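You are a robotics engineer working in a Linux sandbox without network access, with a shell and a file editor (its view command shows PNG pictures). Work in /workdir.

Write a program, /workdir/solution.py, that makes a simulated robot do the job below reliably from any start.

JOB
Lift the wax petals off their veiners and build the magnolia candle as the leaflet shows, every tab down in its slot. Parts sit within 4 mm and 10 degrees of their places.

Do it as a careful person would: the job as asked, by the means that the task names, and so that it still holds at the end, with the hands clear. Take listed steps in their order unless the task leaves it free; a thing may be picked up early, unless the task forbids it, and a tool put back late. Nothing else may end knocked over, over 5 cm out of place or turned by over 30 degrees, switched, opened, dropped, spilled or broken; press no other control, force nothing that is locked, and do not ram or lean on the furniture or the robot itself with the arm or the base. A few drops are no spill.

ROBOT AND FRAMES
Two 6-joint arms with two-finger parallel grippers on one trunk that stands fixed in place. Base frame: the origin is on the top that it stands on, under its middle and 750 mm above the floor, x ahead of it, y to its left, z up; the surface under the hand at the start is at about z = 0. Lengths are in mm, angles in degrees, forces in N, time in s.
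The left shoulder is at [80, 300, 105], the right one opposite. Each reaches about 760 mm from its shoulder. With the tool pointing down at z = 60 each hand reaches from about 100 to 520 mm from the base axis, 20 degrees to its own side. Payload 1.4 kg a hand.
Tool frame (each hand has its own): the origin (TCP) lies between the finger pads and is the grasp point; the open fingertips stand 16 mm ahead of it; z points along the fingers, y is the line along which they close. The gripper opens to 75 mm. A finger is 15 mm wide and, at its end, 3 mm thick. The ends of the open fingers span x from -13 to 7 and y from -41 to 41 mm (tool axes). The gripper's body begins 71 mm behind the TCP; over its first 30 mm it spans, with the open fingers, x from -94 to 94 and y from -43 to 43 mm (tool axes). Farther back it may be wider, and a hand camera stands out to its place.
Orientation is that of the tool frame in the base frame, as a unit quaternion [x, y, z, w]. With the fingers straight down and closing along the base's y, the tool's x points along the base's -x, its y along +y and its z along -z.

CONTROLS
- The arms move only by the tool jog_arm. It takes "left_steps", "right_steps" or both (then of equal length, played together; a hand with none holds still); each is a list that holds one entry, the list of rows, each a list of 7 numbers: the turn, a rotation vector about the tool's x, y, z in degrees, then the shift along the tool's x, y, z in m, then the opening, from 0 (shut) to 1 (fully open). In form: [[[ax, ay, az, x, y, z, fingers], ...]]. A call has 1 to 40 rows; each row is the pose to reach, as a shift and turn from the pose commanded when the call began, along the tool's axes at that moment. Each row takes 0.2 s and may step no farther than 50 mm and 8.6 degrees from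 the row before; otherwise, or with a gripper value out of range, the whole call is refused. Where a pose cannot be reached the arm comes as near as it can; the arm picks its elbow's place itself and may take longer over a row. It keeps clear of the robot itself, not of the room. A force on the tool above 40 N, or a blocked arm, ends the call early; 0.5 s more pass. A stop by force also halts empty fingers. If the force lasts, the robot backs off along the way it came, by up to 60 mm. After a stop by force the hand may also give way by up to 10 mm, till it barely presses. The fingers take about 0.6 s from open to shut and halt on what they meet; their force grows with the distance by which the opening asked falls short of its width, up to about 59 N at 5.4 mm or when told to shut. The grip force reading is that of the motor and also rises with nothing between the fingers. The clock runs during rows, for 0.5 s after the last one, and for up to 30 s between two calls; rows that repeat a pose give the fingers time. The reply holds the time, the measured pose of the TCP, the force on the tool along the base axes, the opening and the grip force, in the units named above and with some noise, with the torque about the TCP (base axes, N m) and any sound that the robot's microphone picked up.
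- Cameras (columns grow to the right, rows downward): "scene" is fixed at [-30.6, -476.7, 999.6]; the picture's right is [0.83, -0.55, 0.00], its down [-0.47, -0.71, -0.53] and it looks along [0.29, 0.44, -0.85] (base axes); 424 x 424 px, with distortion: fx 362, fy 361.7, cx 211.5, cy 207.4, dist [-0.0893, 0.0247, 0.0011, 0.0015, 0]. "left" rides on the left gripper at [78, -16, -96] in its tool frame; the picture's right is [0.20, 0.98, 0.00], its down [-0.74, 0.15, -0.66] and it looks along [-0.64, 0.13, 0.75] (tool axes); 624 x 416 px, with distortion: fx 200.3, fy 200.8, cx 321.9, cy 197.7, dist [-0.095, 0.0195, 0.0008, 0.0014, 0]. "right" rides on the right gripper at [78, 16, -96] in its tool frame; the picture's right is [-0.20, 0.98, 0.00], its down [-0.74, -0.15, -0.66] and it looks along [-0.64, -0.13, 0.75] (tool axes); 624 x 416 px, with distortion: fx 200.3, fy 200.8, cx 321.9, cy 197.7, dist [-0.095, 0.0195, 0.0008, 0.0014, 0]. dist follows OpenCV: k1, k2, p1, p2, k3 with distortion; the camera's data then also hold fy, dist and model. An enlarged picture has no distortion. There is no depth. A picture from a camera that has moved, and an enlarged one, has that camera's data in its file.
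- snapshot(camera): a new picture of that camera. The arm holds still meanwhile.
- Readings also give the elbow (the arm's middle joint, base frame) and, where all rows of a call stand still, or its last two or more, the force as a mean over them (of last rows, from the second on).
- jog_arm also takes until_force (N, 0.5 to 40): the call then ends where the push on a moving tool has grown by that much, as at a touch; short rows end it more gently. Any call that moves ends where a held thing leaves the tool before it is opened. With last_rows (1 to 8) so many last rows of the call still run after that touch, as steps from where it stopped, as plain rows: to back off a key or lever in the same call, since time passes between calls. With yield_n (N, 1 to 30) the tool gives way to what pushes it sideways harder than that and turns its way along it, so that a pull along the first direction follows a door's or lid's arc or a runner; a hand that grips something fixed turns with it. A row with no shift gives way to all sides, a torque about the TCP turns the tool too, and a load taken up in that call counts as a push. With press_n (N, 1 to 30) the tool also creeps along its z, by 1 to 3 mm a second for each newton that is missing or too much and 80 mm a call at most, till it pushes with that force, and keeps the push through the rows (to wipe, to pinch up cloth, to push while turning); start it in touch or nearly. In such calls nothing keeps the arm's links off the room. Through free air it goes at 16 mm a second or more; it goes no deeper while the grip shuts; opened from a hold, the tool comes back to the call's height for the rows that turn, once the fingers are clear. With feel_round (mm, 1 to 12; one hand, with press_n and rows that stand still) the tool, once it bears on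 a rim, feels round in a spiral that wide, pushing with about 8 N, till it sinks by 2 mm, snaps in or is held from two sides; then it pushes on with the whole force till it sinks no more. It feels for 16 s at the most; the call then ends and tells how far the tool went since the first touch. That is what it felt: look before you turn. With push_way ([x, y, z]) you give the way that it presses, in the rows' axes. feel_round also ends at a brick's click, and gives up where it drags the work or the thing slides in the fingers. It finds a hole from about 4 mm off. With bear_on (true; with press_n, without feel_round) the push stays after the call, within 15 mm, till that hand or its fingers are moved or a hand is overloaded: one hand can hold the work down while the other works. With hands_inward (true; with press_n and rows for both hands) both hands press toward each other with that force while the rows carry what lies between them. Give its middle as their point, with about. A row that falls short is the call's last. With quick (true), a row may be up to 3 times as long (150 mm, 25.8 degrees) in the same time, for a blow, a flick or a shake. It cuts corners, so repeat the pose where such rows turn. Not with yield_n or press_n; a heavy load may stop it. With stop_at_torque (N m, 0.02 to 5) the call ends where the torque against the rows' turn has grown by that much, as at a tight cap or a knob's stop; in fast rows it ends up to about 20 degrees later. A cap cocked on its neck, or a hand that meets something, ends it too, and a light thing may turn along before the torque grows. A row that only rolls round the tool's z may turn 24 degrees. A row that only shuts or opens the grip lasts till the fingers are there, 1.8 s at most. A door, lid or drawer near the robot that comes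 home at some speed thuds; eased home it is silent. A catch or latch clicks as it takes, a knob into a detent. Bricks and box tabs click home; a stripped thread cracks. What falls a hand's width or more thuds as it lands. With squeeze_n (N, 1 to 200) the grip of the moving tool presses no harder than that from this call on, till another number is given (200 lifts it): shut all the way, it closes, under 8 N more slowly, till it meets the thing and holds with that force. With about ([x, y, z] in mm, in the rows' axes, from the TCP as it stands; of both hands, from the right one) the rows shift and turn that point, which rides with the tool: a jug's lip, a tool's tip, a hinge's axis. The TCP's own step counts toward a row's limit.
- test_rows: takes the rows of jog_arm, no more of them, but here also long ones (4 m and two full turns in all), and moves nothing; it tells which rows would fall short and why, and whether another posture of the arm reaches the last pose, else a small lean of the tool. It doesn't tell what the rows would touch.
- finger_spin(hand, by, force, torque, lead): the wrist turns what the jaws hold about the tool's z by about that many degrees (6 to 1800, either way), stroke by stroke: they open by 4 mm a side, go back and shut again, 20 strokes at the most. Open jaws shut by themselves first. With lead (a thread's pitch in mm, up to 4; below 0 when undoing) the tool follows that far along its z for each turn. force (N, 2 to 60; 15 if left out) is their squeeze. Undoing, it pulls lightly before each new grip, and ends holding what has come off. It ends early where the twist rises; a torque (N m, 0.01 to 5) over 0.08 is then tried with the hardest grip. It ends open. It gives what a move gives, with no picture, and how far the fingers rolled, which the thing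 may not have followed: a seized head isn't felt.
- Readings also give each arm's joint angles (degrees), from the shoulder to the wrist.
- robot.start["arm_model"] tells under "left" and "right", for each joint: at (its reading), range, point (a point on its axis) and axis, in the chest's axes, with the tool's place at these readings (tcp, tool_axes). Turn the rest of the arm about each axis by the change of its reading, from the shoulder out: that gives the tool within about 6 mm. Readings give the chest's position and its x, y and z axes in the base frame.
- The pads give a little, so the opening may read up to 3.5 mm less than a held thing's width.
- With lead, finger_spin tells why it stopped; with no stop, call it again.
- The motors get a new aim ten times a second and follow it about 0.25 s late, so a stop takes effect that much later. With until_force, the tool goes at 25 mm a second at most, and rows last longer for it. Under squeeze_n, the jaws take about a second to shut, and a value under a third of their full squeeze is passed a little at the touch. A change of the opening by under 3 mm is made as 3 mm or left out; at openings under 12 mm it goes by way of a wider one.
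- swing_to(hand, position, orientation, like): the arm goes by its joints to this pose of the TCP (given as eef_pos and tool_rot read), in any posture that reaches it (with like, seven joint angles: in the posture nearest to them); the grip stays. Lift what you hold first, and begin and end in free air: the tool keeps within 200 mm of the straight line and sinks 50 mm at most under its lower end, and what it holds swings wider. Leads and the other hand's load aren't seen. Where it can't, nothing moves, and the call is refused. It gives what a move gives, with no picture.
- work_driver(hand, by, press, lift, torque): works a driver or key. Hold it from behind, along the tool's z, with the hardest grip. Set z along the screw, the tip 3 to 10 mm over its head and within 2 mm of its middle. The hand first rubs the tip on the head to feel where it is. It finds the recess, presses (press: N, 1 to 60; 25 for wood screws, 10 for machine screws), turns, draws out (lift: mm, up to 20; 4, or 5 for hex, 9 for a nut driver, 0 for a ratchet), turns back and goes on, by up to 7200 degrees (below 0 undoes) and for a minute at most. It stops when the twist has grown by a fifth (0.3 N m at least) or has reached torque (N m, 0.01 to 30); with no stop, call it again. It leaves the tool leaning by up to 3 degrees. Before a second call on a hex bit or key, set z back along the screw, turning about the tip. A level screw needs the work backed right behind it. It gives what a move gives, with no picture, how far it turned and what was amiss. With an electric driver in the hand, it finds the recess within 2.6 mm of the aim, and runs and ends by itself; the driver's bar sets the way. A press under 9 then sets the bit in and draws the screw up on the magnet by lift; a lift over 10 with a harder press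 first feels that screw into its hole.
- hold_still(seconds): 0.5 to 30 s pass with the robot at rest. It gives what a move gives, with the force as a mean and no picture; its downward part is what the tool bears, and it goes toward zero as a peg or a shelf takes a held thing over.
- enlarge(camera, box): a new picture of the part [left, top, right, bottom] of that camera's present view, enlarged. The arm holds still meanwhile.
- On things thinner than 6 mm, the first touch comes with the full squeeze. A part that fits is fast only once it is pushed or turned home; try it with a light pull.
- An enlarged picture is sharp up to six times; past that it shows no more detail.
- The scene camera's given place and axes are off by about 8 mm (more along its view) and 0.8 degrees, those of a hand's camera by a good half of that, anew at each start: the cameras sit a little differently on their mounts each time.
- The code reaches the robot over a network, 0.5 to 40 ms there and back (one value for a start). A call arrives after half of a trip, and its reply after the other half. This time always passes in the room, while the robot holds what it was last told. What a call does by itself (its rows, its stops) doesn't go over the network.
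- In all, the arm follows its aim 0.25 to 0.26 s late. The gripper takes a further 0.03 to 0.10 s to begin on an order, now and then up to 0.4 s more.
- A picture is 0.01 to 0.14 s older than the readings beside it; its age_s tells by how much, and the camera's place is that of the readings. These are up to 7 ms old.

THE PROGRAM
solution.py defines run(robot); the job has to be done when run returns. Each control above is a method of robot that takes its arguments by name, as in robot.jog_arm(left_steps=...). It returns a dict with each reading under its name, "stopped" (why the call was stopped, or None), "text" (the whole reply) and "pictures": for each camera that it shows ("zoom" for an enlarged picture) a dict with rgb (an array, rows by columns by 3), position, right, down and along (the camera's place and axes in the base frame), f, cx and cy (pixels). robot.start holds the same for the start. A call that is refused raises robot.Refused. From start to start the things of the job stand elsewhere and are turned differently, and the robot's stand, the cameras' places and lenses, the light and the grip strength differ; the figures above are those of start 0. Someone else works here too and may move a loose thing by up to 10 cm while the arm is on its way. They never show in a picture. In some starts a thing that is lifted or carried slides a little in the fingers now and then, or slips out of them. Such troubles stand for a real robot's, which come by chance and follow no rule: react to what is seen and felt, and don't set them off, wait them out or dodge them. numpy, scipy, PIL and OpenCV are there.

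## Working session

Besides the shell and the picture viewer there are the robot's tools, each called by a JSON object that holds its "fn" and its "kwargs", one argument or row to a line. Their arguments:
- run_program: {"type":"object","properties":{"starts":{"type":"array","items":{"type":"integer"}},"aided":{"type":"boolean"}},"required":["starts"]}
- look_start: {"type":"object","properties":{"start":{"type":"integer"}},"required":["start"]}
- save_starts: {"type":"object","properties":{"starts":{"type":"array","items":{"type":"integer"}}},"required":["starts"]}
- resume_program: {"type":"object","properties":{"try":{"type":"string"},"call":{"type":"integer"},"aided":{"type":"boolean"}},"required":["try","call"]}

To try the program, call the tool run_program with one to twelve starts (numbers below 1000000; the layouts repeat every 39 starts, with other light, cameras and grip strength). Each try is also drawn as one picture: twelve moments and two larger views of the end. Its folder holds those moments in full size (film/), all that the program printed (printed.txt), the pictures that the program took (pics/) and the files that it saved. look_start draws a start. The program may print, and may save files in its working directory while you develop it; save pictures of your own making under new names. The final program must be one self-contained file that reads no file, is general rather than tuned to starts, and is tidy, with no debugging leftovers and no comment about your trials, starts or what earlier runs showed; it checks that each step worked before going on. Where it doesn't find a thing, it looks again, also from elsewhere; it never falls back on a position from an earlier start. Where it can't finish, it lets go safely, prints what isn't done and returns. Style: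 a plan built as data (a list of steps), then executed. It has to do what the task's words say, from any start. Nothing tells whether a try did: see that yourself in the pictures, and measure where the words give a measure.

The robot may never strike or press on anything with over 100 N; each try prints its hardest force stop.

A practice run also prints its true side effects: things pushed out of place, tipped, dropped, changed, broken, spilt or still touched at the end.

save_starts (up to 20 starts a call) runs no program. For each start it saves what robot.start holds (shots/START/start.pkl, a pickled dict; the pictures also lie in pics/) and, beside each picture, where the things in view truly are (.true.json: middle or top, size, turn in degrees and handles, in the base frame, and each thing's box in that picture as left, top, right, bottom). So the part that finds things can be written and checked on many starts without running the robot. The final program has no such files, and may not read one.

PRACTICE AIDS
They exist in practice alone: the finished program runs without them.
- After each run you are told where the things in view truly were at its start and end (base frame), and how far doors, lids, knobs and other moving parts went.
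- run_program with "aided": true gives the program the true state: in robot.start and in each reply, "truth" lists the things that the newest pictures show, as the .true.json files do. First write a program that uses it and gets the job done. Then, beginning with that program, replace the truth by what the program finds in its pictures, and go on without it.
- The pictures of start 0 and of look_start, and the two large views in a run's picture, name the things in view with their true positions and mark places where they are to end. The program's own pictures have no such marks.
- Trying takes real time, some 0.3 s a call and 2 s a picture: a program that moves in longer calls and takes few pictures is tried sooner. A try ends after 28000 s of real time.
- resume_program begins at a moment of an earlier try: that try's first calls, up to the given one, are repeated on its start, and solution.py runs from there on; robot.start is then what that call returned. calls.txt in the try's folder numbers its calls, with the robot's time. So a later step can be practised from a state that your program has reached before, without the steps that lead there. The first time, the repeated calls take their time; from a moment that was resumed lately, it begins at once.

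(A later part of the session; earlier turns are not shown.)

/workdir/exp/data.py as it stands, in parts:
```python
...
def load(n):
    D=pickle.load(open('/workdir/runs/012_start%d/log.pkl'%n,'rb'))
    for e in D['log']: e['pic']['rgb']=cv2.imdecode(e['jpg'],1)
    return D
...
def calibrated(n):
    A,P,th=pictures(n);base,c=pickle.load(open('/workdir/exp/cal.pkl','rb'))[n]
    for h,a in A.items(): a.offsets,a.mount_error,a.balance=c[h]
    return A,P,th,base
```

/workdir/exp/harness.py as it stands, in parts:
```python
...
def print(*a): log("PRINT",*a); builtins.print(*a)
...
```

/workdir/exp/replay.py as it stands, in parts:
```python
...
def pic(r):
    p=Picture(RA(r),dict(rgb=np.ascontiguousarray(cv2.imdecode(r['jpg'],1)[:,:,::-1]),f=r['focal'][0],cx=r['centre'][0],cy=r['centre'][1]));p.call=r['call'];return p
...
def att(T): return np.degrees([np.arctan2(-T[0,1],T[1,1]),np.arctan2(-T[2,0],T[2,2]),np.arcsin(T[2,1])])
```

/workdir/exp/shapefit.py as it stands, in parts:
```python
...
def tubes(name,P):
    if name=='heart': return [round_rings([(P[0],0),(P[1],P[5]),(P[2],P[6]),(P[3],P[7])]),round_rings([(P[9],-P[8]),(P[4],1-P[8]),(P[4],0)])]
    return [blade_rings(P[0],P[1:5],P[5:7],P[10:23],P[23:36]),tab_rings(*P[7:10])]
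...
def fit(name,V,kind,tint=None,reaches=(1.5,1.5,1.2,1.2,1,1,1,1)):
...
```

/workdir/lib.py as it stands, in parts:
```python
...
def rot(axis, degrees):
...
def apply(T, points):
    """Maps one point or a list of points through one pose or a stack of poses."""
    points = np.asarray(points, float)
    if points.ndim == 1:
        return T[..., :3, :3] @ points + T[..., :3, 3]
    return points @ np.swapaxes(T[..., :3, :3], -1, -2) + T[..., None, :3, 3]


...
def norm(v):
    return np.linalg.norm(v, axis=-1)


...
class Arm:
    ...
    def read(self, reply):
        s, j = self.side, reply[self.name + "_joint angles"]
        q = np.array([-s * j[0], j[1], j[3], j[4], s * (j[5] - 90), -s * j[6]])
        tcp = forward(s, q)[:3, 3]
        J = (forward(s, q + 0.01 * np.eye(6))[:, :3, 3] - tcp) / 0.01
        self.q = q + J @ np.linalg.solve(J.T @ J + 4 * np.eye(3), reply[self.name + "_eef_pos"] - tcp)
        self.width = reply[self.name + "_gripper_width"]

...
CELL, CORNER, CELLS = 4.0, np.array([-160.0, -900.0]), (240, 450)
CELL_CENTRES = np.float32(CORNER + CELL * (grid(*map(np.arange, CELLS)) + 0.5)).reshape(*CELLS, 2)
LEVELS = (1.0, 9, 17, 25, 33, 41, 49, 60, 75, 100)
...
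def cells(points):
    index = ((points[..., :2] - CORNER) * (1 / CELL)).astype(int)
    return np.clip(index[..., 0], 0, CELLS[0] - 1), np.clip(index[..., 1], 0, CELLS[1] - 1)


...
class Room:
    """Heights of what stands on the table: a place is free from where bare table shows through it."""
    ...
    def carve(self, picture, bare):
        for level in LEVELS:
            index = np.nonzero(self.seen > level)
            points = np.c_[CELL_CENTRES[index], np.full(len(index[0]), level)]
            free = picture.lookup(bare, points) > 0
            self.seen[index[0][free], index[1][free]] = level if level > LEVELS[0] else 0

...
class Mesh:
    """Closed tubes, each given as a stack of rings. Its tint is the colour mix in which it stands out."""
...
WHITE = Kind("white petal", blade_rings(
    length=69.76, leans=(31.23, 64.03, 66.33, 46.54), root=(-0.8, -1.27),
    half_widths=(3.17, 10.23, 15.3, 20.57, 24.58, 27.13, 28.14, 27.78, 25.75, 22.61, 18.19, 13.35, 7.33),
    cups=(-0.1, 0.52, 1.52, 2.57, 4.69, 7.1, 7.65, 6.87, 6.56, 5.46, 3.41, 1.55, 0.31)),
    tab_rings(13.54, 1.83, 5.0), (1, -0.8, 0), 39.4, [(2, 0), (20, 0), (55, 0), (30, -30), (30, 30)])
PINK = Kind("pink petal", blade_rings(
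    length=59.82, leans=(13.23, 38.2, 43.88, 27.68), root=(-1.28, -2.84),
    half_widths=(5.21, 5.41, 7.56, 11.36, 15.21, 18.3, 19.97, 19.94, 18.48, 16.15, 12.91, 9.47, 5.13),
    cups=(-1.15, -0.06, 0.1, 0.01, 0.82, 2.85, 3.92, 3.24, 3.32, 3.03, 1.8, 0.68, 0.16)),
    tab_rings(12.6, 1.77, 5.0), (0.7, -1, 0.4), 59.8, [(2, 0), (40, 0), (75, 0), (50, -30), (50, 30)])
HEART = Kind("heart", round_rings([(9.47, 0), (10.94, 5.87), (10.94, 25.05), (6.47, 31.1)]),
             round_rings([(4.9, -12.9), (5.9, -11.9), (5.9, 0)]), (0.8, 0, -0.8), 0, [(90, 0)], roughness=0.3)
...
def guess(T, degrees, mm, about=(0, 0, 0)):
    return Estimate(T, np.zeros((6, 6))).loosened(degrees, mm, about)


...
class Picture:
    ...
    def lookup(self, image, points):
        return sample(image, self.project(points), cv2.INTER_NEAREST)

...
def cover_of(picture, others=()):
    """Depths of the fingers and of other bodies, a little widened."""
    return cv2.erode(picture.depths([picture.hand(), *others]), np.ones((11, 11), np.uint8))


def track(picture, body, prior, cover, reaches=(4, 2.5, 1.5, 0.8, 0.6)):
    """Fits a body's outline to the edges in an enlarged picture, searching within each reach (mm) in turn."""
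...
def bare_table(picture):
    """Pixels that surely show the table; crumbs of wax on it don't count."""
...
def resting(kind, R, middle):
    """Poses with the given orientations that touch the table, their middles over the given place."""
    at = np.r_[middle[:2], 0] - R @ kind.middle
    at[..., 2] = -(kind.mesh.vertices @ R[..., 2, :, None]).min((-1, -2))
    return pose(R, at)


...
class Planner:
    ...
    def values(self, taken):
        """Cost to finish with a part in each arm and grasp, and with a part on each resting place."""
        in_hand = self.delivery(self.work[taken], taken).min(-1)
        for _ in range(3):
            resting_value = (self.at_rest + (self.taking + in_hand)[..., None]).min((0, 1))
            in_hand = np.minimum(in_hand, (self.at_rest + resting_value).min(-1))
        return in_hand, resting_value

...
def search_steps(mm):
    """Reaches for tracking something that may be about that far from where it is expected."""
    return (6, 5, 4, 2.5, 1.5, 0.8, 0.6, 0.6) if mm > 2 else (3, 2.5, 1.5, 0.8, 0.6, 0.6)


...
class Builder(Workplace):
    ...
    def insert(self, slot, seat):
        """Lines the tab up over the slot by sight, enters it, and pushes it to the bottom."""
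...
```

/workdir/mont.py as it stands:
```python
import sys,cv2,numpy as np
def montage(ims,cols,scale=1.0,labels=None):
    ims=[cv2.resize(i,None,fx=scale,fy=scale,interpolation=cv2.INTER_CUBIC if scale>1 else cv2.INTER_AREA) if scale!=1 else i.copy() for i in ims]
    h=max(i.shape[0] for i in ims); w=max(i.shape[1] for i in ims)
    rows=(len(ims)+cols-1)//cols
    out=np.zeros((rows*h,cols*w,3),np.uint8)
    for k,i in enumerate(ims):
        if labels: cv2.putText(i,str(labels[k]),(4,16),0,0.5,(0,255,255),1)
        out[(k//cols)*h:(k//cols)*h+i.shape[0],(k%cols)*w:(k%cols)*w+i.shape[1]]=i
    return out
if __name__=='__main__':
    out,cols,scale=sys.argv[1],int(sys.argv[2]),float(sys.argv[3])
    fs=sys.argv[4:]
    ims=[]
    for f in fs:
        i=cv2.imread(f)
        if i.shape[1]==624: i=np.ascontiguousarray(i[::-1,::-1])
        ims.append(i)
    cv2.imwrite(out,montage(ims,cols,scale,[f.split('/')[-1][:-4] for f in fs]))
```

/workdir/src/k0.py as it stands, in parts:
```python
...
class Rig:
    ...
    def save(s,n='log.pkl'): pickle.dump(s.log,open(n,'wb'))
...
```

View /workdir/v/s.png

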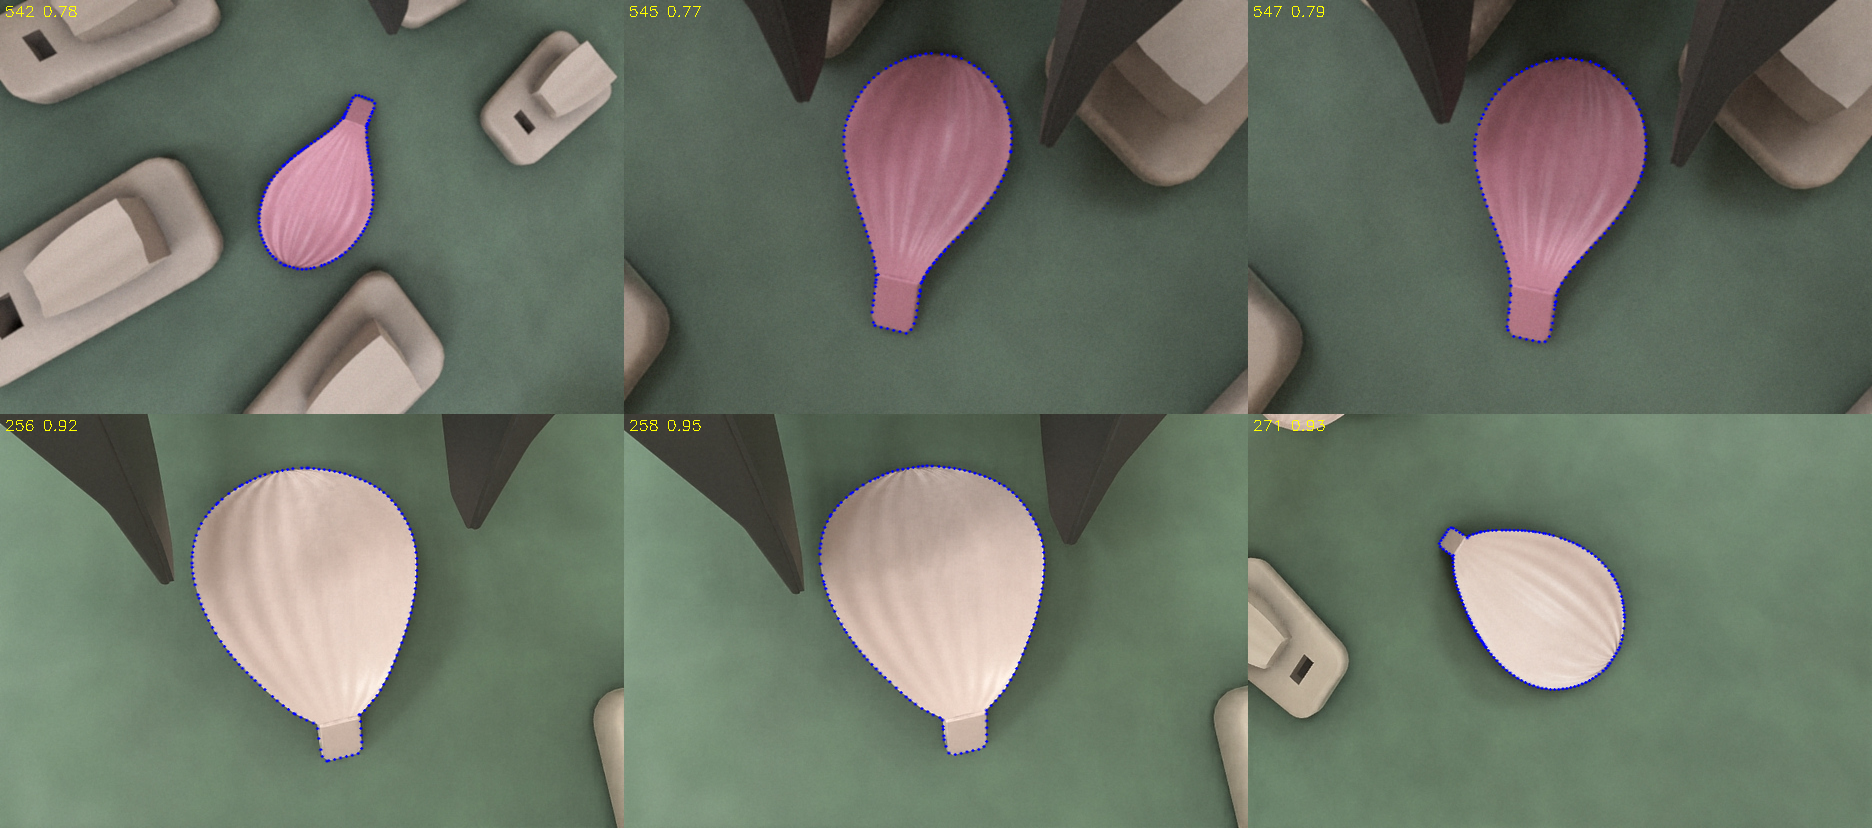

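```bash
cd /workdir && cat exp/t6.py; cat exp/data.py | head -40; python3 - <<'E'
import json,glob
seen=set()
for f in glob.glob('/workdir/shots/3/pics/*.true.json')+glob.glob('/workdir/runs/015_start3/pics/*.true.json')[:400]:
    d=json.load(open(f)); d=d if isinstance(d,list) else d.get('things',d)
    for t in d:
        if 'petal' not in t['name'] and (t['name'],tuple(t['centre'])) not in seen:
            seen.add((t['name'],tuple(t['centre'])));print({k:v for k,v in t.items() if k not in('box',)})
E
```

```text
from data import *
ims=[];maps=[]
for n in map(int,sys.argv[1:]):
    A,P,th,base=calibrated(n);room=Room();k=0
    t0=time.process_time()
    for p in P:
        b=bare_table(p);room.carve(p,b)
        if p.tag=='survey':
            k+=1
            if k in(2,9):
                im=np.ascontiguousarray(p.rgb[::-1,::-1,::-1]).copy();im[b[::-1,::-1]>0]//=np.uint8([1,2,2]);ims.append(im)
    print(n,len(P),time.process_time()-t0)
    H=room.heights();im=cv2.applyColorMap(np.uint8(np.clip(H,0,110)*2.3),cv2.COLORMAP_JET)
    ims.append(cv2.resize(im[::-1,::-1][10:218,69:381],(624,416),interpolation=cv2.INTER_NEAREST))
cv2.imwrite('../v/t6.png',np.vstack([np.hstack(ims[i:i+3]) for i in range(0,len(ims),3)]))
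import sys,pickle,numpy as np,cv2,time
sys.path.insert(0,'/workdir')
from mont import montage
np.set_printoptions(precision=2,suppress=True,linewidth=170)
def load(n):
    D=pickle.load(open('/workdir/runs/012_start%d/log.pkl'%n,'rb'))
    for e in D['log']: e['pic']['rgb']=cv2.imdecode(e['jpg'],1)
    return D
def bgr(e): return np.ascontiguousarray(e['pic']['rgb'][::-1,::-1,::-1])
from lib import *
class FakeArm(Arm):
    def __init__(s,name,mount):
        s.name=name;s.side=SIDES[name];s.offsets=np.zeros(6);s.mount_error=np.zeros(6);s.nominal_mount=mount;s.balance=np.ones(3,np.float32)
def pictures(n):
    D=load(n);A={h:FakeArm(h,D['mount'][h]) for h in SIDES};P=[]
    for e in D['log']:
        a=A[e['arm']];a.q=e['q'];a.width=e['width'];p=Picture(a,e['pic']);p.tag=e['tag'];p.X=e['X'];P.append(p)
    return A,P,D['things']
def draw(p,uvs,scale=1.5,crop=None,r=1.0):
    im=cv2.resize(np.ascontiguousarray(p.rgb[:,:,::-1]),None,fx=scale,fy=scale,interpolation=cv2.INTER_CUBIC)
    cols=[(255,0,0),(0,0,255),(0,255,255),(255,255,0),(255,0,255)]*9
    for c,uv in zip(cols,uvs):
        for u in uv:
            if np.isfinite(u).all() and abs(u).max()<5000: cv2.circle(im,tuple(np.round(((u+0.5)*scale-0.5)*16).astype(int)),int(16*r),c,-1,cv2.LINE_AA,4)
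    if crop is not None:
        a=np.concatenate(uvs);lo=np.maximum(((a.min(0)-crop)*scale).astype(int),0);hi=((a.max(0)+crop)*scale).astype(int);im=im[lo[1]:hi[1],lo[0]:hi[0]]
    return np.ascontiguousarray(im[::-1,::-1])
def outl(p,body,T,cover=None):
    pts=visible_outline(p,body,T,cover_of(p) if cover is None else cover)[0];return p.project(apply(T,pts))
def calibrated(n):
    A,P,th=pictures(n);base,c=pickle.load(open('/workdir/exp/cal.pkl','rb'))[n]
    for h,a in A.items(): a.offsets,a.mount_error,a.balance=c[h]
    return A,P,th,base
{'name': 'yellow candle heart', 'centre': [445.0, -284.0, 26.0], 'size': [21.0, 21.0, 52.0], 'yaw': -85.0, 'tilt': 0, 'foot_top_z': [0.0, 52.0]}
{'name': 'small casting veiner', 'centre': [392.0, -255.0, 22.0], 'size': [52.0, 34.0, 45.0], 'yaw': 0.0, 'tilt': 0, 'foot_top_z': [0.0, 45.0]}
{'name': 'small casting veiner', 'centre': [392.0, -340.0, 22.0], 'size': [52.0, 34.0, 45.0], 'yaw': 0.0, 'tilt': 0, 'foot_top_z': [0.0, 45.0]}
{'name': 'large casting veiner', 'centre': [399.0, 230.0, 19.0], 'size': [67.0, 47.0, 38.0], 'yaw': 0.0, 'tilt': 0, 'foot_top_z': [0.0, 38.0]}
{'name': 'large casting veiner', 'centre': [274.0, 285.0, 19.0], 'size': [67.0, 47.0, 38.0], 'yaw': 0.0, 'tilt': 0, 'foot_top_z': [0.0, 38.0]}
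{'name': 'small casting veiner', 'centre': [267.0, -310.0, 22.0], 'size': [52.0, 34.0, 45.0], 'yaw': 0.0, 'tilt': 0, 'foot_top_z': [0.0, 45.0]}
```

```bash
cd /workdir/exp && cat > t7.py <<'E'
from data import *
ims=[]
for n in map(int,sys.argv[1:]):
    A,P,th,base=calibrated(n);room=Room();free=np.zeros((len(LEVELS),)+CELLS,bool)
    for p in P:
        b=bare_table(p);room.carve(p,b)
        for k,l in enumerate(LEVELS):
            idx=np.nonzero(~free[k]);free[k][idx]=p.lookup(b,np.c_[CELL_CENTRES[idx],np.full(len(idx[0]),l)])>0
    H=room.seen.copy();H2=H.copy()
    for k in range(6): H2=np.where(~free[k]&(H>0),np.maximum(H2,LEVELS[k+1]),H2)
    H3=H.copy()
    for k in range(6): H3=np.where(~free[k],np.maximum(H3,LEVELS[k+1]),H3)
    for t in (th.values() if isinstance(th,dict) else th):
        if 'veiner' in t['name'] and len(ims)==0:
            pts=np.array(t['centre'])+np.outer(np.arange(-48,49,4),rot('z',t['yaw'])[:,0])
            print(t['name'][:5],t['centre'],t['yaw']);print(H[cells(pts)].astype(int));print(H2[cells(pts)].astype(int));print(H3[cells(pts)].astype(int))
    for X in (H,H2,H3):
        im=cv2.applyColorMap(np.uint8(np.clip(X,0,70)*3.6),cv2.COLORMAP_JET)
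        ims.append(cv2.resize(im[::-1,::-1][50:190,110:340],(690,420),interpolation=cv2.INTER_NEAREST))
cv2.imwrite('../v/t6.png',np.vstack([np.hstack(ims[i:i+3]) for i in range(0,len(ims),3)]))
E
python3 t7.py 3 8 | head -30
```

```text
small [392.0, -255.0, 22.0] 0.0
[ 0  0  0  0  0  0  0  0 33 33 33 33 41 49 49 60 60 60 41 25 17  0  0  0  0]
[ 0  0  0  0  0  0  0  0 33 33 33 49 41 49 49 60 60 60 41 25 17  0  0  0  0]
[ 0  0  0  0  0  0  0 25 33 33 33 49 41 49 49 60 60 60 41 25 17  0  0  0  0]
small [392.0, -340.0, 22.0] 0.0
[ 0  0  0  0  0  0  0  0 33 33 33 41 49 49 60 60 60 49 41 33  0  0  0  0  0]
[ 0  0  0  0  0  0  0  0 33 33 33 41 49 49 60 60 60 49 41 33  0  0  0  0  0]
[ 0  0  0  0  0  0  0 33 33 33 33 41 49 49 60 60 60 49 41 33 17  0  0  0  0]
large [399.0, 230.0, 19.0] 0.0
[ 0  0  0  0  0  0  0 33 33 33 33 33 33 41 41 49 49 49 49 49 41 33 25 17 17]
[ 0  0  0  0  0  0  0 33 33 33 33 33 33 41 41 49 49 49 49 49 41 33 25 17 17]
[ 0  0  0  0  0  0 25 33 33 33 33 33 33 41 41 49 49 49 49 49 41 33 25 17 17]
large [274.0, 285.0, 19.0] 0.0
[ 0  0  0  0  0  0 17 25 33 33 33 33 41 41 41 49 49 49 49 49 41 33 25 17  0]
[ 0  0  0  0  0  0 17 25 33 33 33 33 41 41 41 49 49 49 49 49 41 33 25 17  0]
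[ 0  0  0  0  0  0 17 25 33 33 33 33 41 41 41 49 49 49 49 49 41 33 25 17  0]
small [267.0, -310.0, 22.0] 0.0
[ 0  0  0  0  0  0  0  0 17 33 33 33 41 41 41 49 49 49 33 25 17  0  0  0  0]
[ 0  0  0  0  0  0  0  0 17 33 33 33 41 41 41 49 49 49 33 25 17  0  0  0  0]
[ 0  0  0  0  0  0  0  0 17 33 33 33 41 41 41 49 49 49 33 25 17  0  0  0  0]
large [230.0, 211.0, 19.0] -7.0
[ 0  0  0  0  0  0 17 25 33 33 33 41 49 49 49 60 60 60 75 75 75 75 33  0  0]
[ 0  0  0  0  0  0 17 25 33 33 33 41 49 49 49 60 60 60 75 75 75 75 49  0  0]
[ 0  0  0  0  0  0 17 25 33 33 33 41 49 49 49 60 60 60 75 75 75 75 49 49 49]
small [267.0, -225.0, 22.0] 0.0
[ 0  0  0  0  0  0  0  0 17 33 33 33 41 41 49 60 60 60 41 33 25  0  0  0  0]
[ 0  0  0  0  0  0  0  0 17 33 33 33 41 41 49 60 60 60 41 33 25  0  0  0  0]
[ 0  0  0  0  0  0  0  0 17 33 33 33 41 41 49 60 60 60 41 33 25  0  0  0  0]
large [263.0, 126.0, 19.0] 3.0
[ 0  0  0  0  0  0 17 25 33 33 33 41 49 49 60 60 75 75 75 75 75 33 33 25  0]
```

View /workdir/v/t6.png

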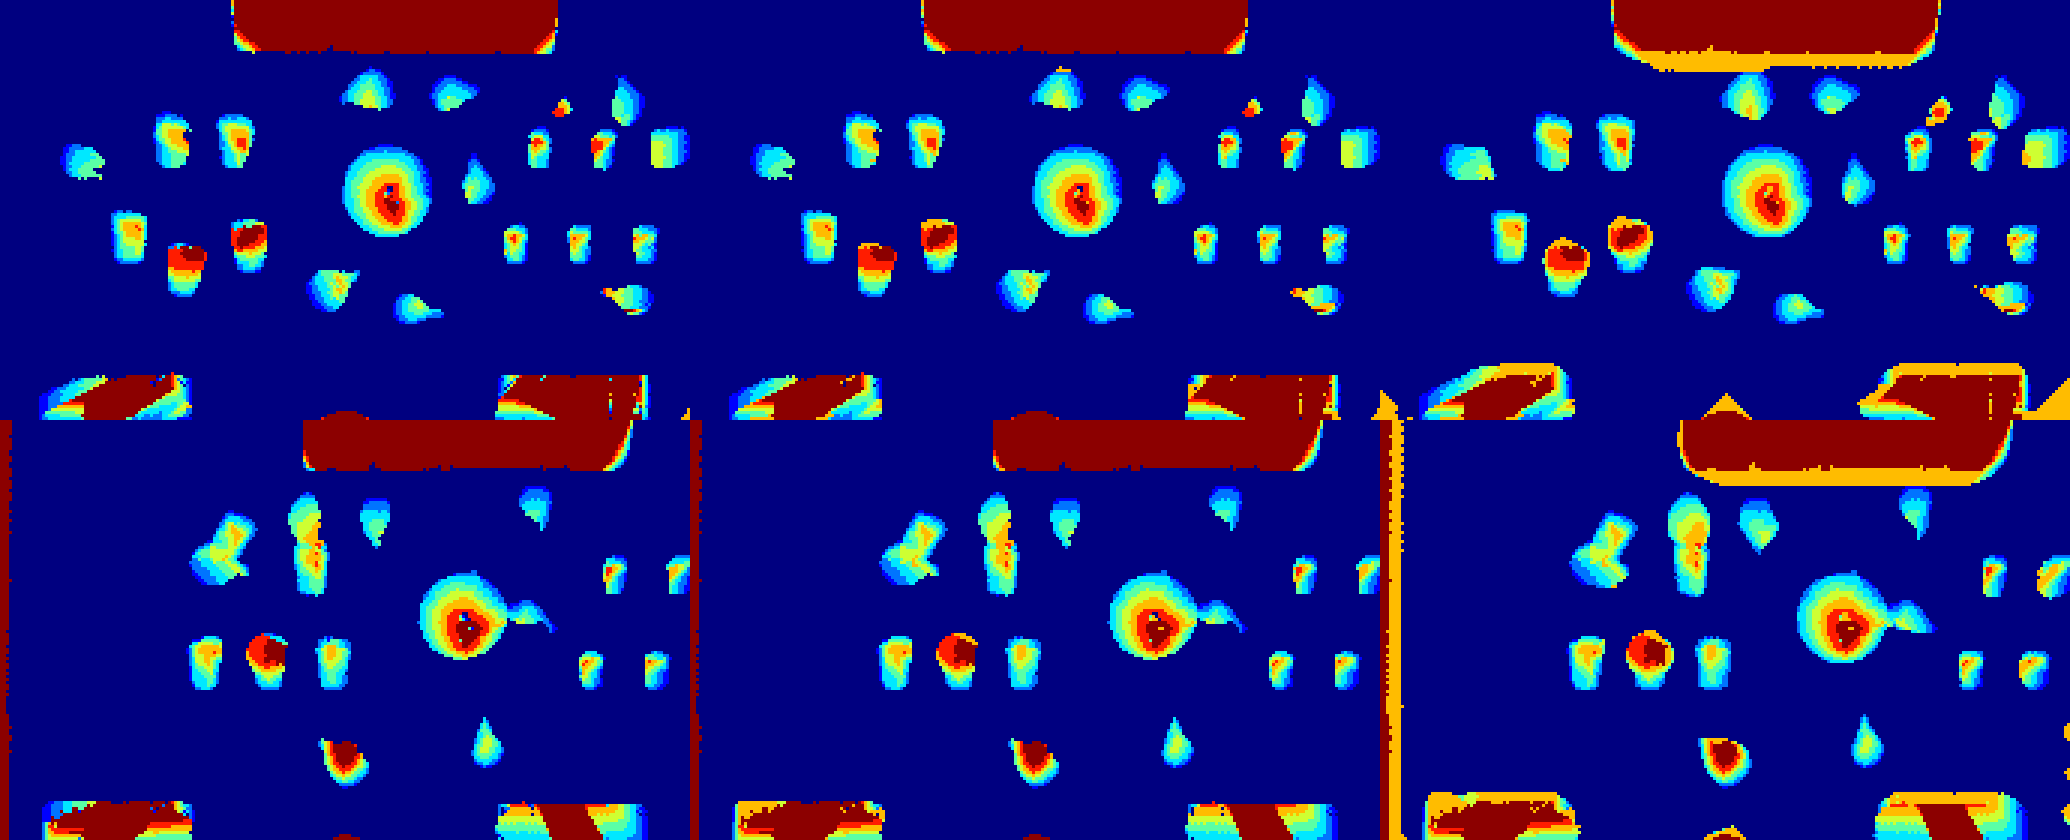

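```bash
cd /workdir && python3 - <<'E'
from lib import *
np.set_printoptions(precision=1,suppress=True,linewidth=170)
for k in (WHITE,PINK,HEART):
    m=k.mesh;tri=m.vertices[m.faces];vol=np.linalg.det(tri)/6;com=(tri.sum(1)/4*vol[:,None]).sum(0)/vol.sum()
    t=np.arange(-180,180,.25);R=rot('y',t);h=R[:,2]@com-(R[:,2]@m.vertices.T).min(1)
    mins=[i for i in range(len(t)) if h[i]<h[i-1] and h[i]<=h[(i+1)%len(t)]];maxs=[i for i in range(len(t)) if h[i]>h[i-1] and h[i]>=h[(i+1)%len(t)]]
    print(k.name,'com',com,'stable',[(t[i],round(h[i],1)) for i in mins],'tipping',[(t[i],round(h[i],1)) for i in maxs])
    for i in mins:
        T=resting(k,R[i],np.zeros(3));print('   ',t[i],'foot',apply(T,k.foot),'root',T[:3,3],'tip',apply(T,k.body[-1].mean(0)),'top',apply(T,m.vertices)[:,2].max().round(1))
    # sideways stable poses
    from scipy.spatial import ConvexHull
    H=ConvexHull(m.vertices);out=[]
    for s,e in zip(H.simplices,H.equations):
        p=com-(e[:3]@com+e[3])*e[:3];a=m.vertices[s];w=np.linalg.lstsq(np.r_[a.T,np.ones((1,3))],np.r_[p,1],rcond=None)[0]
        if w.min()>0: n=-e[:3];out.append((round(np.degrees(np.arctan2(-n[0],n[2]))),round(np.degrees(np.arcsin(n[1]))),round(-(e[:3]@com+e[3]),1)))
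    print('   facets',out[:12])
E
```

```text
white petal com [26.9  0.  18.5] stable [(np.float64(-149.5), np.float64(8.1)), (np.float64(39.25), np.float64(8.9))] tipping [(np.float64(-42.0), np.float64(43.0)), (np.float64(115.0), np.float64(35.0))]
    -149.5 foot [39.7  0.  22.1] root [32.9  0.  10.4] tip [-34.3   0.   10.1] top 23.0
    39.25 foot [-41.    0.    1.2] root [-32.5   0.   11.6] tip [33.9  0.   1.7] top 17.2
   facets [(39, 0, np.float64(8.9)), (-150, 0, np.float64(8.1))]
pink petal com [14.6  0.  22. ] stable [(np.float64(-119.0), np.float64(5.3)), (np.float64(60.0), np.float64(6.2))] tipping [(np.float64(-25.5), np.float64(38.3)), (np.float64(138.0), np.float64(29.8))]
    -119.0 foot [37.2  0.   9.3] root [26.2  0.   3.1] tip [-29.2   0.   10.5] top 12.0
    60.0 foot [-37.1   0.    1.6] root [-26.2   0.    7.9] tip [29.3  0.   1.5] top 11.5
   facets [(60, 0, np.float64(6.2)), (-119, 0, np.float64(5.3))]
heart com [-0.  -0.  12.4] stable [(np.float64(-180.0), np.float64(18.7)), (np.float64(-90.0), np.float64(10.9)), (np.float64(0.0), np.float64(25.3)), (np.float64(90.0), np.float64(10.9))] tipping [(np.float64(-161.0), np.float64(19.8)), (np.float64(-11.0), np.float64(25.8)), (np.float64(11.0), np.float64(25.8)), (np.float64(161.0), np.float64(19.8))]
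    -180.0 foot [ 0.  0. 44.] root [ 0.   0.  31.1] tip [-0. -0. -0.] top 44.0
    -90.0 foot [28.4  0.  10.9] root [15.6  0.  10.9] tip [-15.6  -0.   10.9] top 21.9
    0.0 foot [-0.  0.  0.] root [ 0.   0.  12.9] tip [-0. -0. 44.] top 44.0
    90.0 foot [-28.4   0.   10.9] root [-15.6   0.   10.9] tip [15.6 -0.  10.9] top 21.9
   facets [(90, 7, np.float64(10.8)), (90, 83, np.float64(10.8)), (90, 68, np.float64(10.8)), (-90, 83, np.float64(10.8)), (-90, 53, np.float64(10.8)), (-90, 67, np.float64(10.8)), (90, 23, np.float64(10.8)), (90, 38, np.float64(10.8)), (90, 53, np.float64(10.8)), (-90, -53, np.float64(10.8)), (-90, -38, np.float64(10.8)), (-90, 7, np.float64(10.8))]
```

```bash
cd /workdir/exp && cat shapefit.py; cat replay.py; cat r1.py
```

```text
from data import *
import lib
class Fixed(Picture):
    camera=None
def fixed(data,cam,h='left'):
    a=FakeArm(h,np.eye(4));a.q=np.zeros(6);a.width=75;p=Fixed(a,data);p.camera=cam;a.balance=white_balance(p);return p
def params(name):
    if name=='white': return np.r_[69.63,32.9,63.9,65.9,45.4,-0.85,-1.1,13.9,1.93,4.85,(3.6, 10.55, 15.51, 20.71, 24.67, 27.17, 28.13, 27.74, 25.71, 22.56, 18.16, 13.21, 7.08),(-0.23, 0.58, 1.6, 2.7, 4.83, 7.22, 7.72, 6.92, 6.62, 5.49, 3.42, 1.51, 0.24)]
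    if name=='pink': return np.r_[60.38,12.5,39.2,42.8,25.3,-1.13,-1.84,11.06,1.84,5.07,(5.24, 5.27, 7.33, 11.19, 15.15, 18.32, 20.05, 20.04, 18.63, 16.33, 13.1, 9.5, 4.95),(-0.78, 0.31, 0.59, 0.61, 1.44, 3.52, 4.62, 3.86, 3.77, 3.35, 1.96, 0.64, 0.07)]
    return np.r_[8.9,10.5,10.5,6.1,5.7,6,24.3,30.1,12,4.7]
def tubes(name,P):
    if name=='heart': return [round_rings([(P[0],0),(P[1],P[5]),(P[2],P[6]),(P[3],P[7])]),round_rings([(P[9],-P[8]),(P[4],1-P[8]),(P[4],0)])]
    return [blade_rings(P[0],P[1:5],P[5:7],P[10:23],P[23:36]),tab_rings(*P[7:10])]
def views(name):
    V=[];kind={'white':WHITE,'pink':PINK,'heart':HEART}[name];cache={}
    for n,i,nm,T,sc,t in pickle.load(open('exp/fits_%s.pkl'%('w' if name=='white' else 'ph'),'rb')):
        if nm==kind.name and sc>0.4:
            if n not in cache: cache={n:calibrated(n)}
            p=cache[n][1][i];p.T=T;p.cover=cover_of(p);p.lying=t['tilt'] in(39,59,0);p.group=None;p.slack=(.5,1.5);V.append(p)
    if name!='heart':
        W=pose(rot('z',-108),[335,45,0]);truth={'pinkA':[242,24,10],'pinkB':[338,-51,10],'whiteA':[193,114,10],'whiteB':[463,111,10]};last={}
        for e in pickle.load(open('runs/006_start0/log2.pkl','rb')):
            if e['tag']=='base': Tb=e['T']
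            elif e['tag'].startswith(name):
                p=fixed(e['pic'],W@inv(Tb));p.arm.tool=lambda q:pose(at=[0,0,5000]);p.cover=p.depths([])
                f=track(p,kind.whole,guess(last[e['tag']],1,1),p.cover) if e['tag'] in last else find_part(kind,np.array(truth[e['tag']],float),[p],reach=20)
                if f.score>.6: last.setdefault(e['tag'],f.pose);p.T=last[e['tag']];p.lying=True;p.group=e['tag'];p.slack=(.1,.15);V.append(p)
    else:
        for e in pickle.load(open('runs/004_start0/log.pkl','rb'))[28:31]:
            p=fixed(e['pic'],camera_pose(e['pic']));p.arm.tool=lambda q:pose(at=[0,0,5000]);p.cover=p.depths([])
            s=colour_spots(p);m=likeness(p,HEART)>.5;X=p.at_height(np.argwhere(m).mean(0)[::-1],28)[0]
            f=track(p,kind.whole,guess(pose(at=X-[0,0,16]),4,10),p.cover,(6,5,4,3,2,1,1));print(f.score);p.T=f.pose;p.lying=False;p.group=None;p.slack=(5,10);V.append(p)
    return V,kind
def sil(m,eye):
    front=m.facing(eye);E=m.edges[np.repeat(front,3)&~front[m.neighbours]];s,e=m.vertices[E.T]
    L=np.cumsum(norm(np.cross(e-s,unit(s-eye))));sh=np.interp(np.arange(.3,L[-1],1.),np.r_[0,L],np.arange(len(s)+1));k=sh.astype(int);return E[k],(sh-k)[:,None]
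def fit(name,V,kind,tint=None,reaches=(1.5,1.5,1.2,1.2,1,1,1,1)):
    P0=params(name);P=P0.copy();nP=len(P)
    sig=np.r_[3,6,6,6,6,.5,.5,1,.3,.3,np.ones(13)*2,np.ones(13)*1.5] if name!='heart' else np.ones(nP)*2
    groups={};
    for k,p in enumerate(V): p.g=p.group or k;groups.setdefault(p.g,p.T.copy());p.D=np.eye(4)
    G=list(groups);N=nP+6*len(G)+6*len(V);vv=lambda P:np.concatenate([t.reshape(-1,3) for t in tubes(name,P)])
    for reach in reaches:
        m=Mesh(tubes(name,P),kind.tint if tint is None else tint);X=m.vertices;dX=np.array([(vv(P+np.eye(nP)[i]*1e-3)-X)/1e-3 for i in range(nP)]);B=[]
        A=np.zeros((N,N));b=np.zeros(N);A[:nP,:nP]=np.diag(1/sig**2);b[:nP]=(P0-P)/sig**2
        for i,p in enumerate(V):
            T=groups[p.g]@p.D;view=inv(p.camera)@T;E,t=sil(m,inv(view)[:3,3]);x=X[E[:,0]]*(1-t)+X[E[:,1]]*t
            uv,nr,dep=outline_in_picture(p,view,x,unit(X[E[:,1]]-X[E[:,0]]));own=p.depths([(m,T)]);sc=p.focal[0]/dep
            ok=(sample(own,uv+2.5*nr,0)>5000)&p.inside(uv,4)&(sample(p.cover,uv,0)>dep)
            d,w=lib.find_edges(p,uv,nr,np.tile(m.tint,(len(uv),1)),reach*np.median(sc));p.w=np.median(w[ok]);o=sample(p.rgb,uv+(reach+.5)*sc[:,None]*nr)*p.arm.balance;ok&=(w>0.03)&(o[:,0]<.95*o[:,1])
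            g=np.c_[nr,-(nr*(uv-p.centre)).sum(1)/p.focal[0]]@view[:3,:3];jt=np.c_[np.cross(x,g),g]
            kg=nP+6*G.index(p.g);kv=nP+6*len(G)+6*i;idx=np.r_[:nP,kg:kg+6,kv:kv+6]
            B.append((idx,np.c_[np.einsum('pnk,nk->np',dX[:,E[:,0]]*(1-t)+dX[:,E[:,1]]*t,g),jt,jt][ok],(d/sc)[ok]));p.uv=uv[ok]
            W=np.linalg.inv(spread(*p.slack));A[kv:kv+6,kv:kv+6]+=W;b[kv:kv+6]-=W@to_twist(p.D)
        nb=len(tubes(name,P)[0].reshape(-1,3))
        for g_,T in groups.items():
            if not [p for p in V if p.g==g_][0].lying: continue
            Y=apply(T,X);k=nP+6*G.index(g_);g=T[2,:3]
            for sl in ((slice(0,nb),slice(nb,None)) if name!='heart' else (slice(nb,None),)):
                i=np.arange(len(X))[sl][Y[sl,2].argmin()];j=np.zeros(N);j[:nP]=dX[:,i]@g;j[k:k+6]=np.r_[np.cross(X[i],g),g];A+=np.outer(j,j)*25;b-=j*Y[i,2]*25
            if name=='heart':
                for c in(0,1): j=np.zeros(N);j[k:k+3]=np.cross([0,0,1],T[c,:3]);A+=np.outer(j,j)*1e5;b-=j*T[c,2]*1e5
        A+=np.eye(N)*1e-3;s=np.zeros(N)
        for k in range(5):
            A2=A.copy();b2=b.copy();R=[]
            for idx,J,r0 in B:
                r=r0-J@s[idx];w=1/(1+(r/.2)**2)/.4**2;A2[np.ix_(idx,idx)]+=J.T@(J*w[:,None]);b2[idx]+=J.T@(w*r0);R.append(r)
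            s=np.linalg.solve(A2,b2)
        P=P+s[:nP]
        for i,g_ in enumerate(G): groups[g_]=groups[g_]@from_twist(s[nP+6*i:][:6])
        for i,p in enumerate(V): p.D=p.D@from_twist(s[nP+6*len(G)+6*i:][:6])
    r=abs(np.concatenate(R));dd=np.array([(groups[p.g]@p.D)[2,3]-groups[p.g][2,3] for p in V if p.lying and p.group is None]);d2=np.array([norm(p.D[:3,3]) for p in V if p.group]+[0])
    print('res 50/90/98%%: %s  dz %.2f+-%.2f  close %.2f  contrast %.2f'%(np.percentile(r,[50,90,98])*100,dd.mean(),dd.std(),d2.mean(),np.median([p.w for p in V])))
    return P,groups
def variant(a,c,lum=0):
    def find_edges(picture, uv, normals, tints, reach):
        step = max(0.5, reach / 14)
        offsets = step * np.arange(-int(reach / step) - 4, int(reach / step) + 5)
        line = uv[:, None] + offsets[:, None] * normals[:, None]
        aside = (normals[:, None, ::-1] * [1, -1]) * max(1.0, step)
        colours = sum(sample(picture.rgb, line + k * aside).astype(np.float32) for k in (-1, 0, 1)) * picture.arm.balance/3
        profile = (colours * tints[:, None]).sum(2) / (a*colours.mean(2)+(1-a)*colours.mean((1, 2))[:, None] + c)
        fall = -gaussian_filter1d(profile, max(0.8 / step, 0.8), axis=1, order=1) * max(2 / step, 2)
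        k = (fall * np.exp(-0.35 * (offsets / reach) ** 2))[:, 3:-3].argmax(1) + 3
        before, peak, after = (fall[np.arange(len(k)), k + i] for i in (-1, 0, 1))
        between = np.clip(0.5 * (before - after) / np.minimum(before - 2 * peak + after, -1e-9), -1, 1)
        return offsets[k] + step * between, peak * (peak >= np.maximum(before, after))
    return find_edges
if __name__=='__main__':
    name=sys.argv[1];V,kind=views(name);print(len(V));P,g=fit(name,V,kind,reaches=(1.5,)*5+(1,)*7);print(name,np.round(P,2).tolist())
    print(np.median([Rotation.from_matrix(g[p.g][:3,:3]).as_euler('ZYX',degrees=True)[1] for p in V if p.lying]))
    X=np.concatenate([t.reshape(-1,3) for t in tubes(name,P)]);print(X.min(0),X.max(0))
import sys,re,pickle,numpy as np,cv2,time
sys.path.insert(0,'/workdir')
import lib
from lib import *
import shot
np.set_printoptions(precision=2,suppress=True,linewidth=190)
KINDS={k.name:k for k in SLOTS}
class RA(Arm):
    mount=None
    def __init__(s,r): s.name=r['arm'];s.side=SIDES[s.name];s.offsets=r['offsets'];s.mount=r['mount'];s.balance=r['balance'];s.q=r['q'];s.width=r['width']
def pic(r):
    p=Picture(RA(r),dict(rgb=np.ascontiguousarray(cv2.imdecode(r['jpg'],1)[:,:,::-1]),f=r['focal'][0],cx=r['centre'][0],cy=r['centre'][1]));p.call=r['call'];return p
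def insertions(run):
    S=shot.load(run);out=[];cur=None
    for line in open('/workdir/runs/%s/log.txt'%run):
        m=re.match(r'\[(\d+) \d+s\] +(\w+) ?(.*)',line)
        if not m: continue
        n,what,rest=int(m[1]),m[2],m[3]
        if what=='insert': cur=dict(run=run,slot=int(rest),recs=[],outcome=None,after=None);out.append(cur)
        elif cur and what=='see_held' and 'foot' in rest: cur['recs'].append(S[n])
        elif cur and what=='PRINT': cur['outcome']='enter' if 'enter' in rest else 'down' if 'go down' in rest else 'other';cur=None
        elif cur and what=='check_seated': cur['outcome']='ok';cur['after']=S[n];cur=None
    out=[c for c in out if c['recs']]
    for c in out:
        f=c['recs'][0]['fits'];c['kind']=KINDS[f[1]['body'][0][0].replace(' crown','')];c['base']=f[0]['prior'][0];c['seated']=[]
        for name,P in f[0]['body'][1:]:
            k=KINDS[name.replace(' crown','')];c['seated'].append((k,int(np.argmin([norm(apply(P,k.foot)[:2]-s[:2,3]) for s in SLOTS[k]]))))
        c['grip']=Estimate(inv(c['recs'][0]['tool'])@f[1]['prior'][0],f[1]['prior'][1])
        c['entered']=[any('crown' in g['body'][0][0] for g in r['fits'][1:]) for r in c['recs']]
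        for r in c['recs']+[c['after']]*(c['after'] is not None): r['fits']=[dict(pose=g['pose'],score=g['score']) for g in r['fits']]
    return out
def att(T): return np.degrees([np.arctan2(-T[0,1],T[1,1]),np.arctan2(-T[2,0],T[2,2]),np.arcsin(T[2,1])])
from replay import *
I=[c for s in (0,3,5,8) for c in insertions('015_start%d'%s)]
CAN={WHITE:(-0.39,-11.5,4.2),PINK:(-0.39,-11.7,4.2),HEART:(0,-12,0)}
def can(k,s): x,z,t=CAN[k];return SLOTS[k][s]@pose(rot('y',t),[x,0,z])@pose(at=-k.foot)
def replay(c,marks):
    flower=guess(c['base'],1,2.5,BASE_MIDDLE);grip=c['grip'];k=c['kind'];out=[]
    seated=[(kk.crown,can(kk,s)) for kk,s in c['seated']]
    for r,ent in zip(c['recs'],c['entered']):
        p=pic(r);tool=r['tool'];held=[(k.mesh,tool@grip.pose)];others=[(m,flower.pose@P) for m,P in seated]
        flower=track(p,BASE_BODY+(seated if marks else []),flower.loosened(.4,1,BASE_MIDDLE),cover_of(p,held+([] if marks else others)),search_steps(3*(flower.score==0)))
        others=[(m,flower.pose@P) for m,P in seated]
        pr=grip.loosened([1,2,1],.5,inv(grip.pose)[:3,3]);f=track(p,[(k.crown if ent else k.mesh,np.eye(4))],Estimate(tool@pr.pose,pr.cov),cover_of(p,others),search_steps(2))
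        grip=Estimate(inv(tool)@f.pose,f.cov);T=inv(flower.pose@SLOTS[k][c['slot']])@f.pose;out.append(np.r_[apply(T,k.foot),flower.score,f.score])
    return out
if __name__=='__main__':
  for c in I:
    if c['outcome']=='other': continue
    G=inv(c['grip'].pose);r=c['recs'][-1];k=c['kind'];T=inv(r['fits'][0]['pose']@SLOTS[k][c['slot']])@r['fits'][1]['pose']
    print(c['run'][-1],r['call'],k.name[0],len(c['seated']),'B' if G[0,0]>0 else 'A','%3.0f'%np.degrees(np.arctan2(G[0,2],-G[2,2])),'%-5s'%c['outcome'],*['%5.1f %4.1f %5.1f |'%tuple(x[:3])+('' if len(x)<4 else ' %.2f %.2f |'%tuple(x[3:])) for x in(apply(T,k.foot),replay(c,False)[-1],replay(c,True)[-1])])
```

```bash
cd /workdir && cat > exp/shapefit2.py <<'E'
import sys;sys.path.insert(0,'/workdir/exp')
import shapefit as sf
from replay import *
CUR={'white':np.r_[69.76,31.23, 64.03, 66.33, 46.54,-0.8, -1.27,13.54, 1.83, 5.0,(3.17, 10.23, 15.3, 20.57, 24.58, 27.13, 28.14, 27.78, 25.75, 22.61, 18.19, 13.35, 7.33),(-0.1, 0.52, 1.52, 2.57, 4.69, 7.1, 7.65, 6.87, 6.56, 5.46, 3.41, 1.55, 0.31)],
'pink':np.r_[59.82,13.23, 38.2, 43.88, 27.68,-1.28, -2.84,12.6, 1.77, 5.0,(5.21, 5.41, 7.56, 11.36, 15.21, 18.3, 19.97, 19.94, 18.48, 16.15, 12.91, 9.47, 5.13),(-1.15, -0.06, 0.1, 0.01, 0.82, 2.85, 3.92, 3.24, 3.32, 3.03, 1.8, 0.68, 0.16)]}
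sf.params=lambda n:CUR[n]
def views(kind,runs):
    V=[]
    for run in runs:
        S=shot.load(run);log=open('/workdir/runs/%s/log.txt'%run).read();lying={int(m) for m in re.findall(r'\[(\d+) \d+s\] +(?:measure -> True|inspect)',log)};held={int(m) for m in re.findall(r'\[(\d+) \d+s\] +see_held',log)};G=[];last=None
        for c,r in S.items():
            for f in r['fits']:
                if f['body'][0][0]!=kind.name: continue
                p=pic(r);p.cover=cover_of(p);T=f['pose']
                if run=='015_start8' and kind is PINK and c>449 and norm(T[:2,3]-[151,-82])<12:
                    R=rot('z',51)@rot('y',-131);T=resting(kind,R,np.array([134,-103,0.]));g=track(p,kind.whole,guess(T,4,4,kind.middle),p.cover,search_steps(5));print(c,g.score,att(g.pose),apply(g.pose,kind.middle))
                    if g.score>.6: p.T=g.pose;p.lying=False;p.group='over';p.slack=(.6,2);V.append(p)
                elif c in lying and f['score']>.7:
                    g=next((i for i,U in enumerate(G) if norm(U[:3,3]-T[:3,3])<7 and abs(att(U)-att(T)).max()<3),None)
                    if g is None: G.append(T);g=len(G)-1
                    p.T=T;p.lying=abs(att(T)[1]-kind.rest_tilt)<2 and abs(att(T)[2])<2;p.group=run+str(g);p.slack=(.5,1.8);V.append(p)
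                elif c in held and f['score']>.7 and (last is None or c-last>5):
                    last=c;p.T=T;p.lying=False;p.group=run+'h%d'%c;p.slack=(.1,.1);V.append(p)
    return V
if __name__=='__main__':
    name=sys.argv[1];V0,kind=sf.views(name);V=views(kind,['015_start%d'%s for s in (0,3,5,8)]);print(len(V0),len(V))
    V=[p for p in V0 if p.group]+V0[:80:2]+V
    P,g=sf.fit(name,V,kind,reaches=(2,2,1.5,1.5,1.5,1,1,1,1));print(name,np.round(P,2).tolist());print(np.round(P-CUR[name],2))
    if 'over' in g: print(att(g['over']))
    print(np.median([att(g[p.g])[1] for p in V if p.lying]));np.save('/workdir/exp/%s2.npy'%name,P)
    m=Mesh(sf.tubes(name,P));tri=m.vertices[m.faces];vol=np.linalg.det(tri)/6;com=(tri.sum(1)/4*vol[:,None]).sum(0)/vol.sum()
    t=np.arange(-180,180,.25);R=rot('y',t);h=R[:,2]@com-(R[:,2]@m.vertices.T).min(1);print([t[i] for i in range(len(t)) if h[i]<h[i-1] and h[i]<=h[(i+1)%len(t)]])
E
(python3 exp/shapefit2.py pink > /tmp/p.txt 2>&1 &  python3 exp/shapefit2.py white > /tmp/w.txt 2>&1; wait); cat /tmp/p.txt /tmp/w.txt; nproc
```

```text
450 0.8237473829424201 [  50.18 -131.43   -0.75] [ 134.79 -103.36    7.12]
452 0.8846988623273987 [  50.89 -132.51   -0.27] [ 134.07 -101.33   10.23]
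454 0.759224966501555 [  51.3  -130.66    1.09] [ 133.35 -101.6     8.21]
457 0.8673711540691701 [  50.66 -132.54    0.84] [ 133.66 -102.39   10.18]
459 0.8494033375919942 [  51.05 -130.81    0.6 ] [ 133.79 -101.26    8.09]
462 0.8592330202485713 [  50.56 -132.36    0.63] [ 133.56 -102.26   10.23]
504 0.900696073795589 [  51.   -131.17    0.91] [ 133.75 -102.48    8.47]
507 0.8538387511109736 [  50.59 -132.38    0.79] [ 133.89 -101.71   11.1 ]
510 0.8704516293261579 [  50.92 -132.8     1.07] [ 133.7  -101.     10.39]
513 0.8409158235186225 [  50.97 -132.19    0.89] [ 133.83 -101.48    9.84]
515 0.9503488554747344 [  50.77 -130.76    0.56] [ 133.84 -100.85    8.26]
518 0.8686677502493793 [  50.57 -132.58    0.54] [ 133.36 -102.31   10.17]
520 0.8819645249495278 [  50.85 -130.1     0.22] [ 132.73 -103.87    9.77]
523 0.8983024487393303 [  50.65 -132.54    0.7 ] [ 134.08 -101.83   10.77]
527 0.6410705603512176 [  49.94 -129.76    0.45] [ 131.79 -105.21    8.75]
530 0.7510979444784199 [  50.54 -132.19    0.55] [ 133.68 -103.67   13.02]
533 0.8202758753266768 [  50.72 -131.65   -0.31] [ 135.06 -103.81   12.83]
535 0.7639435562627492 [  50.42 -132.47   -0.72] [ 133.27 -104.8    13.82]
539 0.8859738259730164 [  50.3  -130.79    0.57] [ 135.22 -100.9     8.5 ]
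542 0.8245764715378735 [  50.56 -132.46    0.32] [ 133.95 -101.9    10.03]
544 0.7883858460852784 [  51.25 -130.59    0.96] [ 133.49 -101.34    8.11]
106 143
res 50/90/98%: [ 3.6  12.71 25.06]  dz 1.08+-1.44  close 0.86  contrast 0.22
pink [59.77, 10.99, 39.61, 43.67, 25.72, -1.25, -4.14, 13.97, 1.76, 5.03, 5.21, 5.46, 7.63, 11.45, 15.31, 18.38, 20.01, 19.94, 18.47, 16.17, 12.94, 9.46, 5.11, -1.01, -0.18, -0.04, -0.0, 0.96, 3.15, 4.24, 3.58, 3.66, 3.28, 1.99, 0.79, 0.15]
[-0.05 -2.24  1.41 -0.21 -1.96  0.03 -1.3   1.37 -0.01  0.03 -0.    0.05  0.07  0.09  0.1   0.08  0.04 -0.   -0.01  0.02  0.03 -0.01 -0.02  0.14 -0.12 -0.14 -0.01  0.14  0.3   0.32  0.34
  0.34  0.25  0.19  0.11 -0.01]
[  50.78 -131.05    0.62]
59.904168341582356
[np.float64(-119.5), np.float64(60.0)]
76 160
res 50/90/98%: [ 3.29 10.39 19.78]  dz 0.55+-1.32  close 1.01  contrast 0.16
white [69.4, 40.97, 62.56, 65.09, 46.09, -0.94, -1.23, 13.65, 1.82, 5.01, 3.54, 10.41, 15.43, 20.67, 24.61, 27.12, 28.15, 27.79, 25.74, 22.57, 18.13, 13.27, 7.29, -0.27, 1.14, 2.52, 3.6, 5.55, 7.68, 8.02, 7.04, 6.63, 5.44, 3.4, 1.56, 0.3]
[-0.36  9.74 -1.47 -1.24 -0.45 -0.14  0.04  0.11 -0.01  0.01  0.37  0.18  0.13  0.1   0.03 -0.01  0.01  0.01 -0.01 -0.04 -0.06 -0.08 -0.04 -0.17  0.62  1.    1.03  0.86  0.58  0.37  0.17
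  0.07 -0.02 -0.01  0.01 -0.01]
39.39773439422595
[np.float64(-149.25), np.float64(39.5)]
2
```

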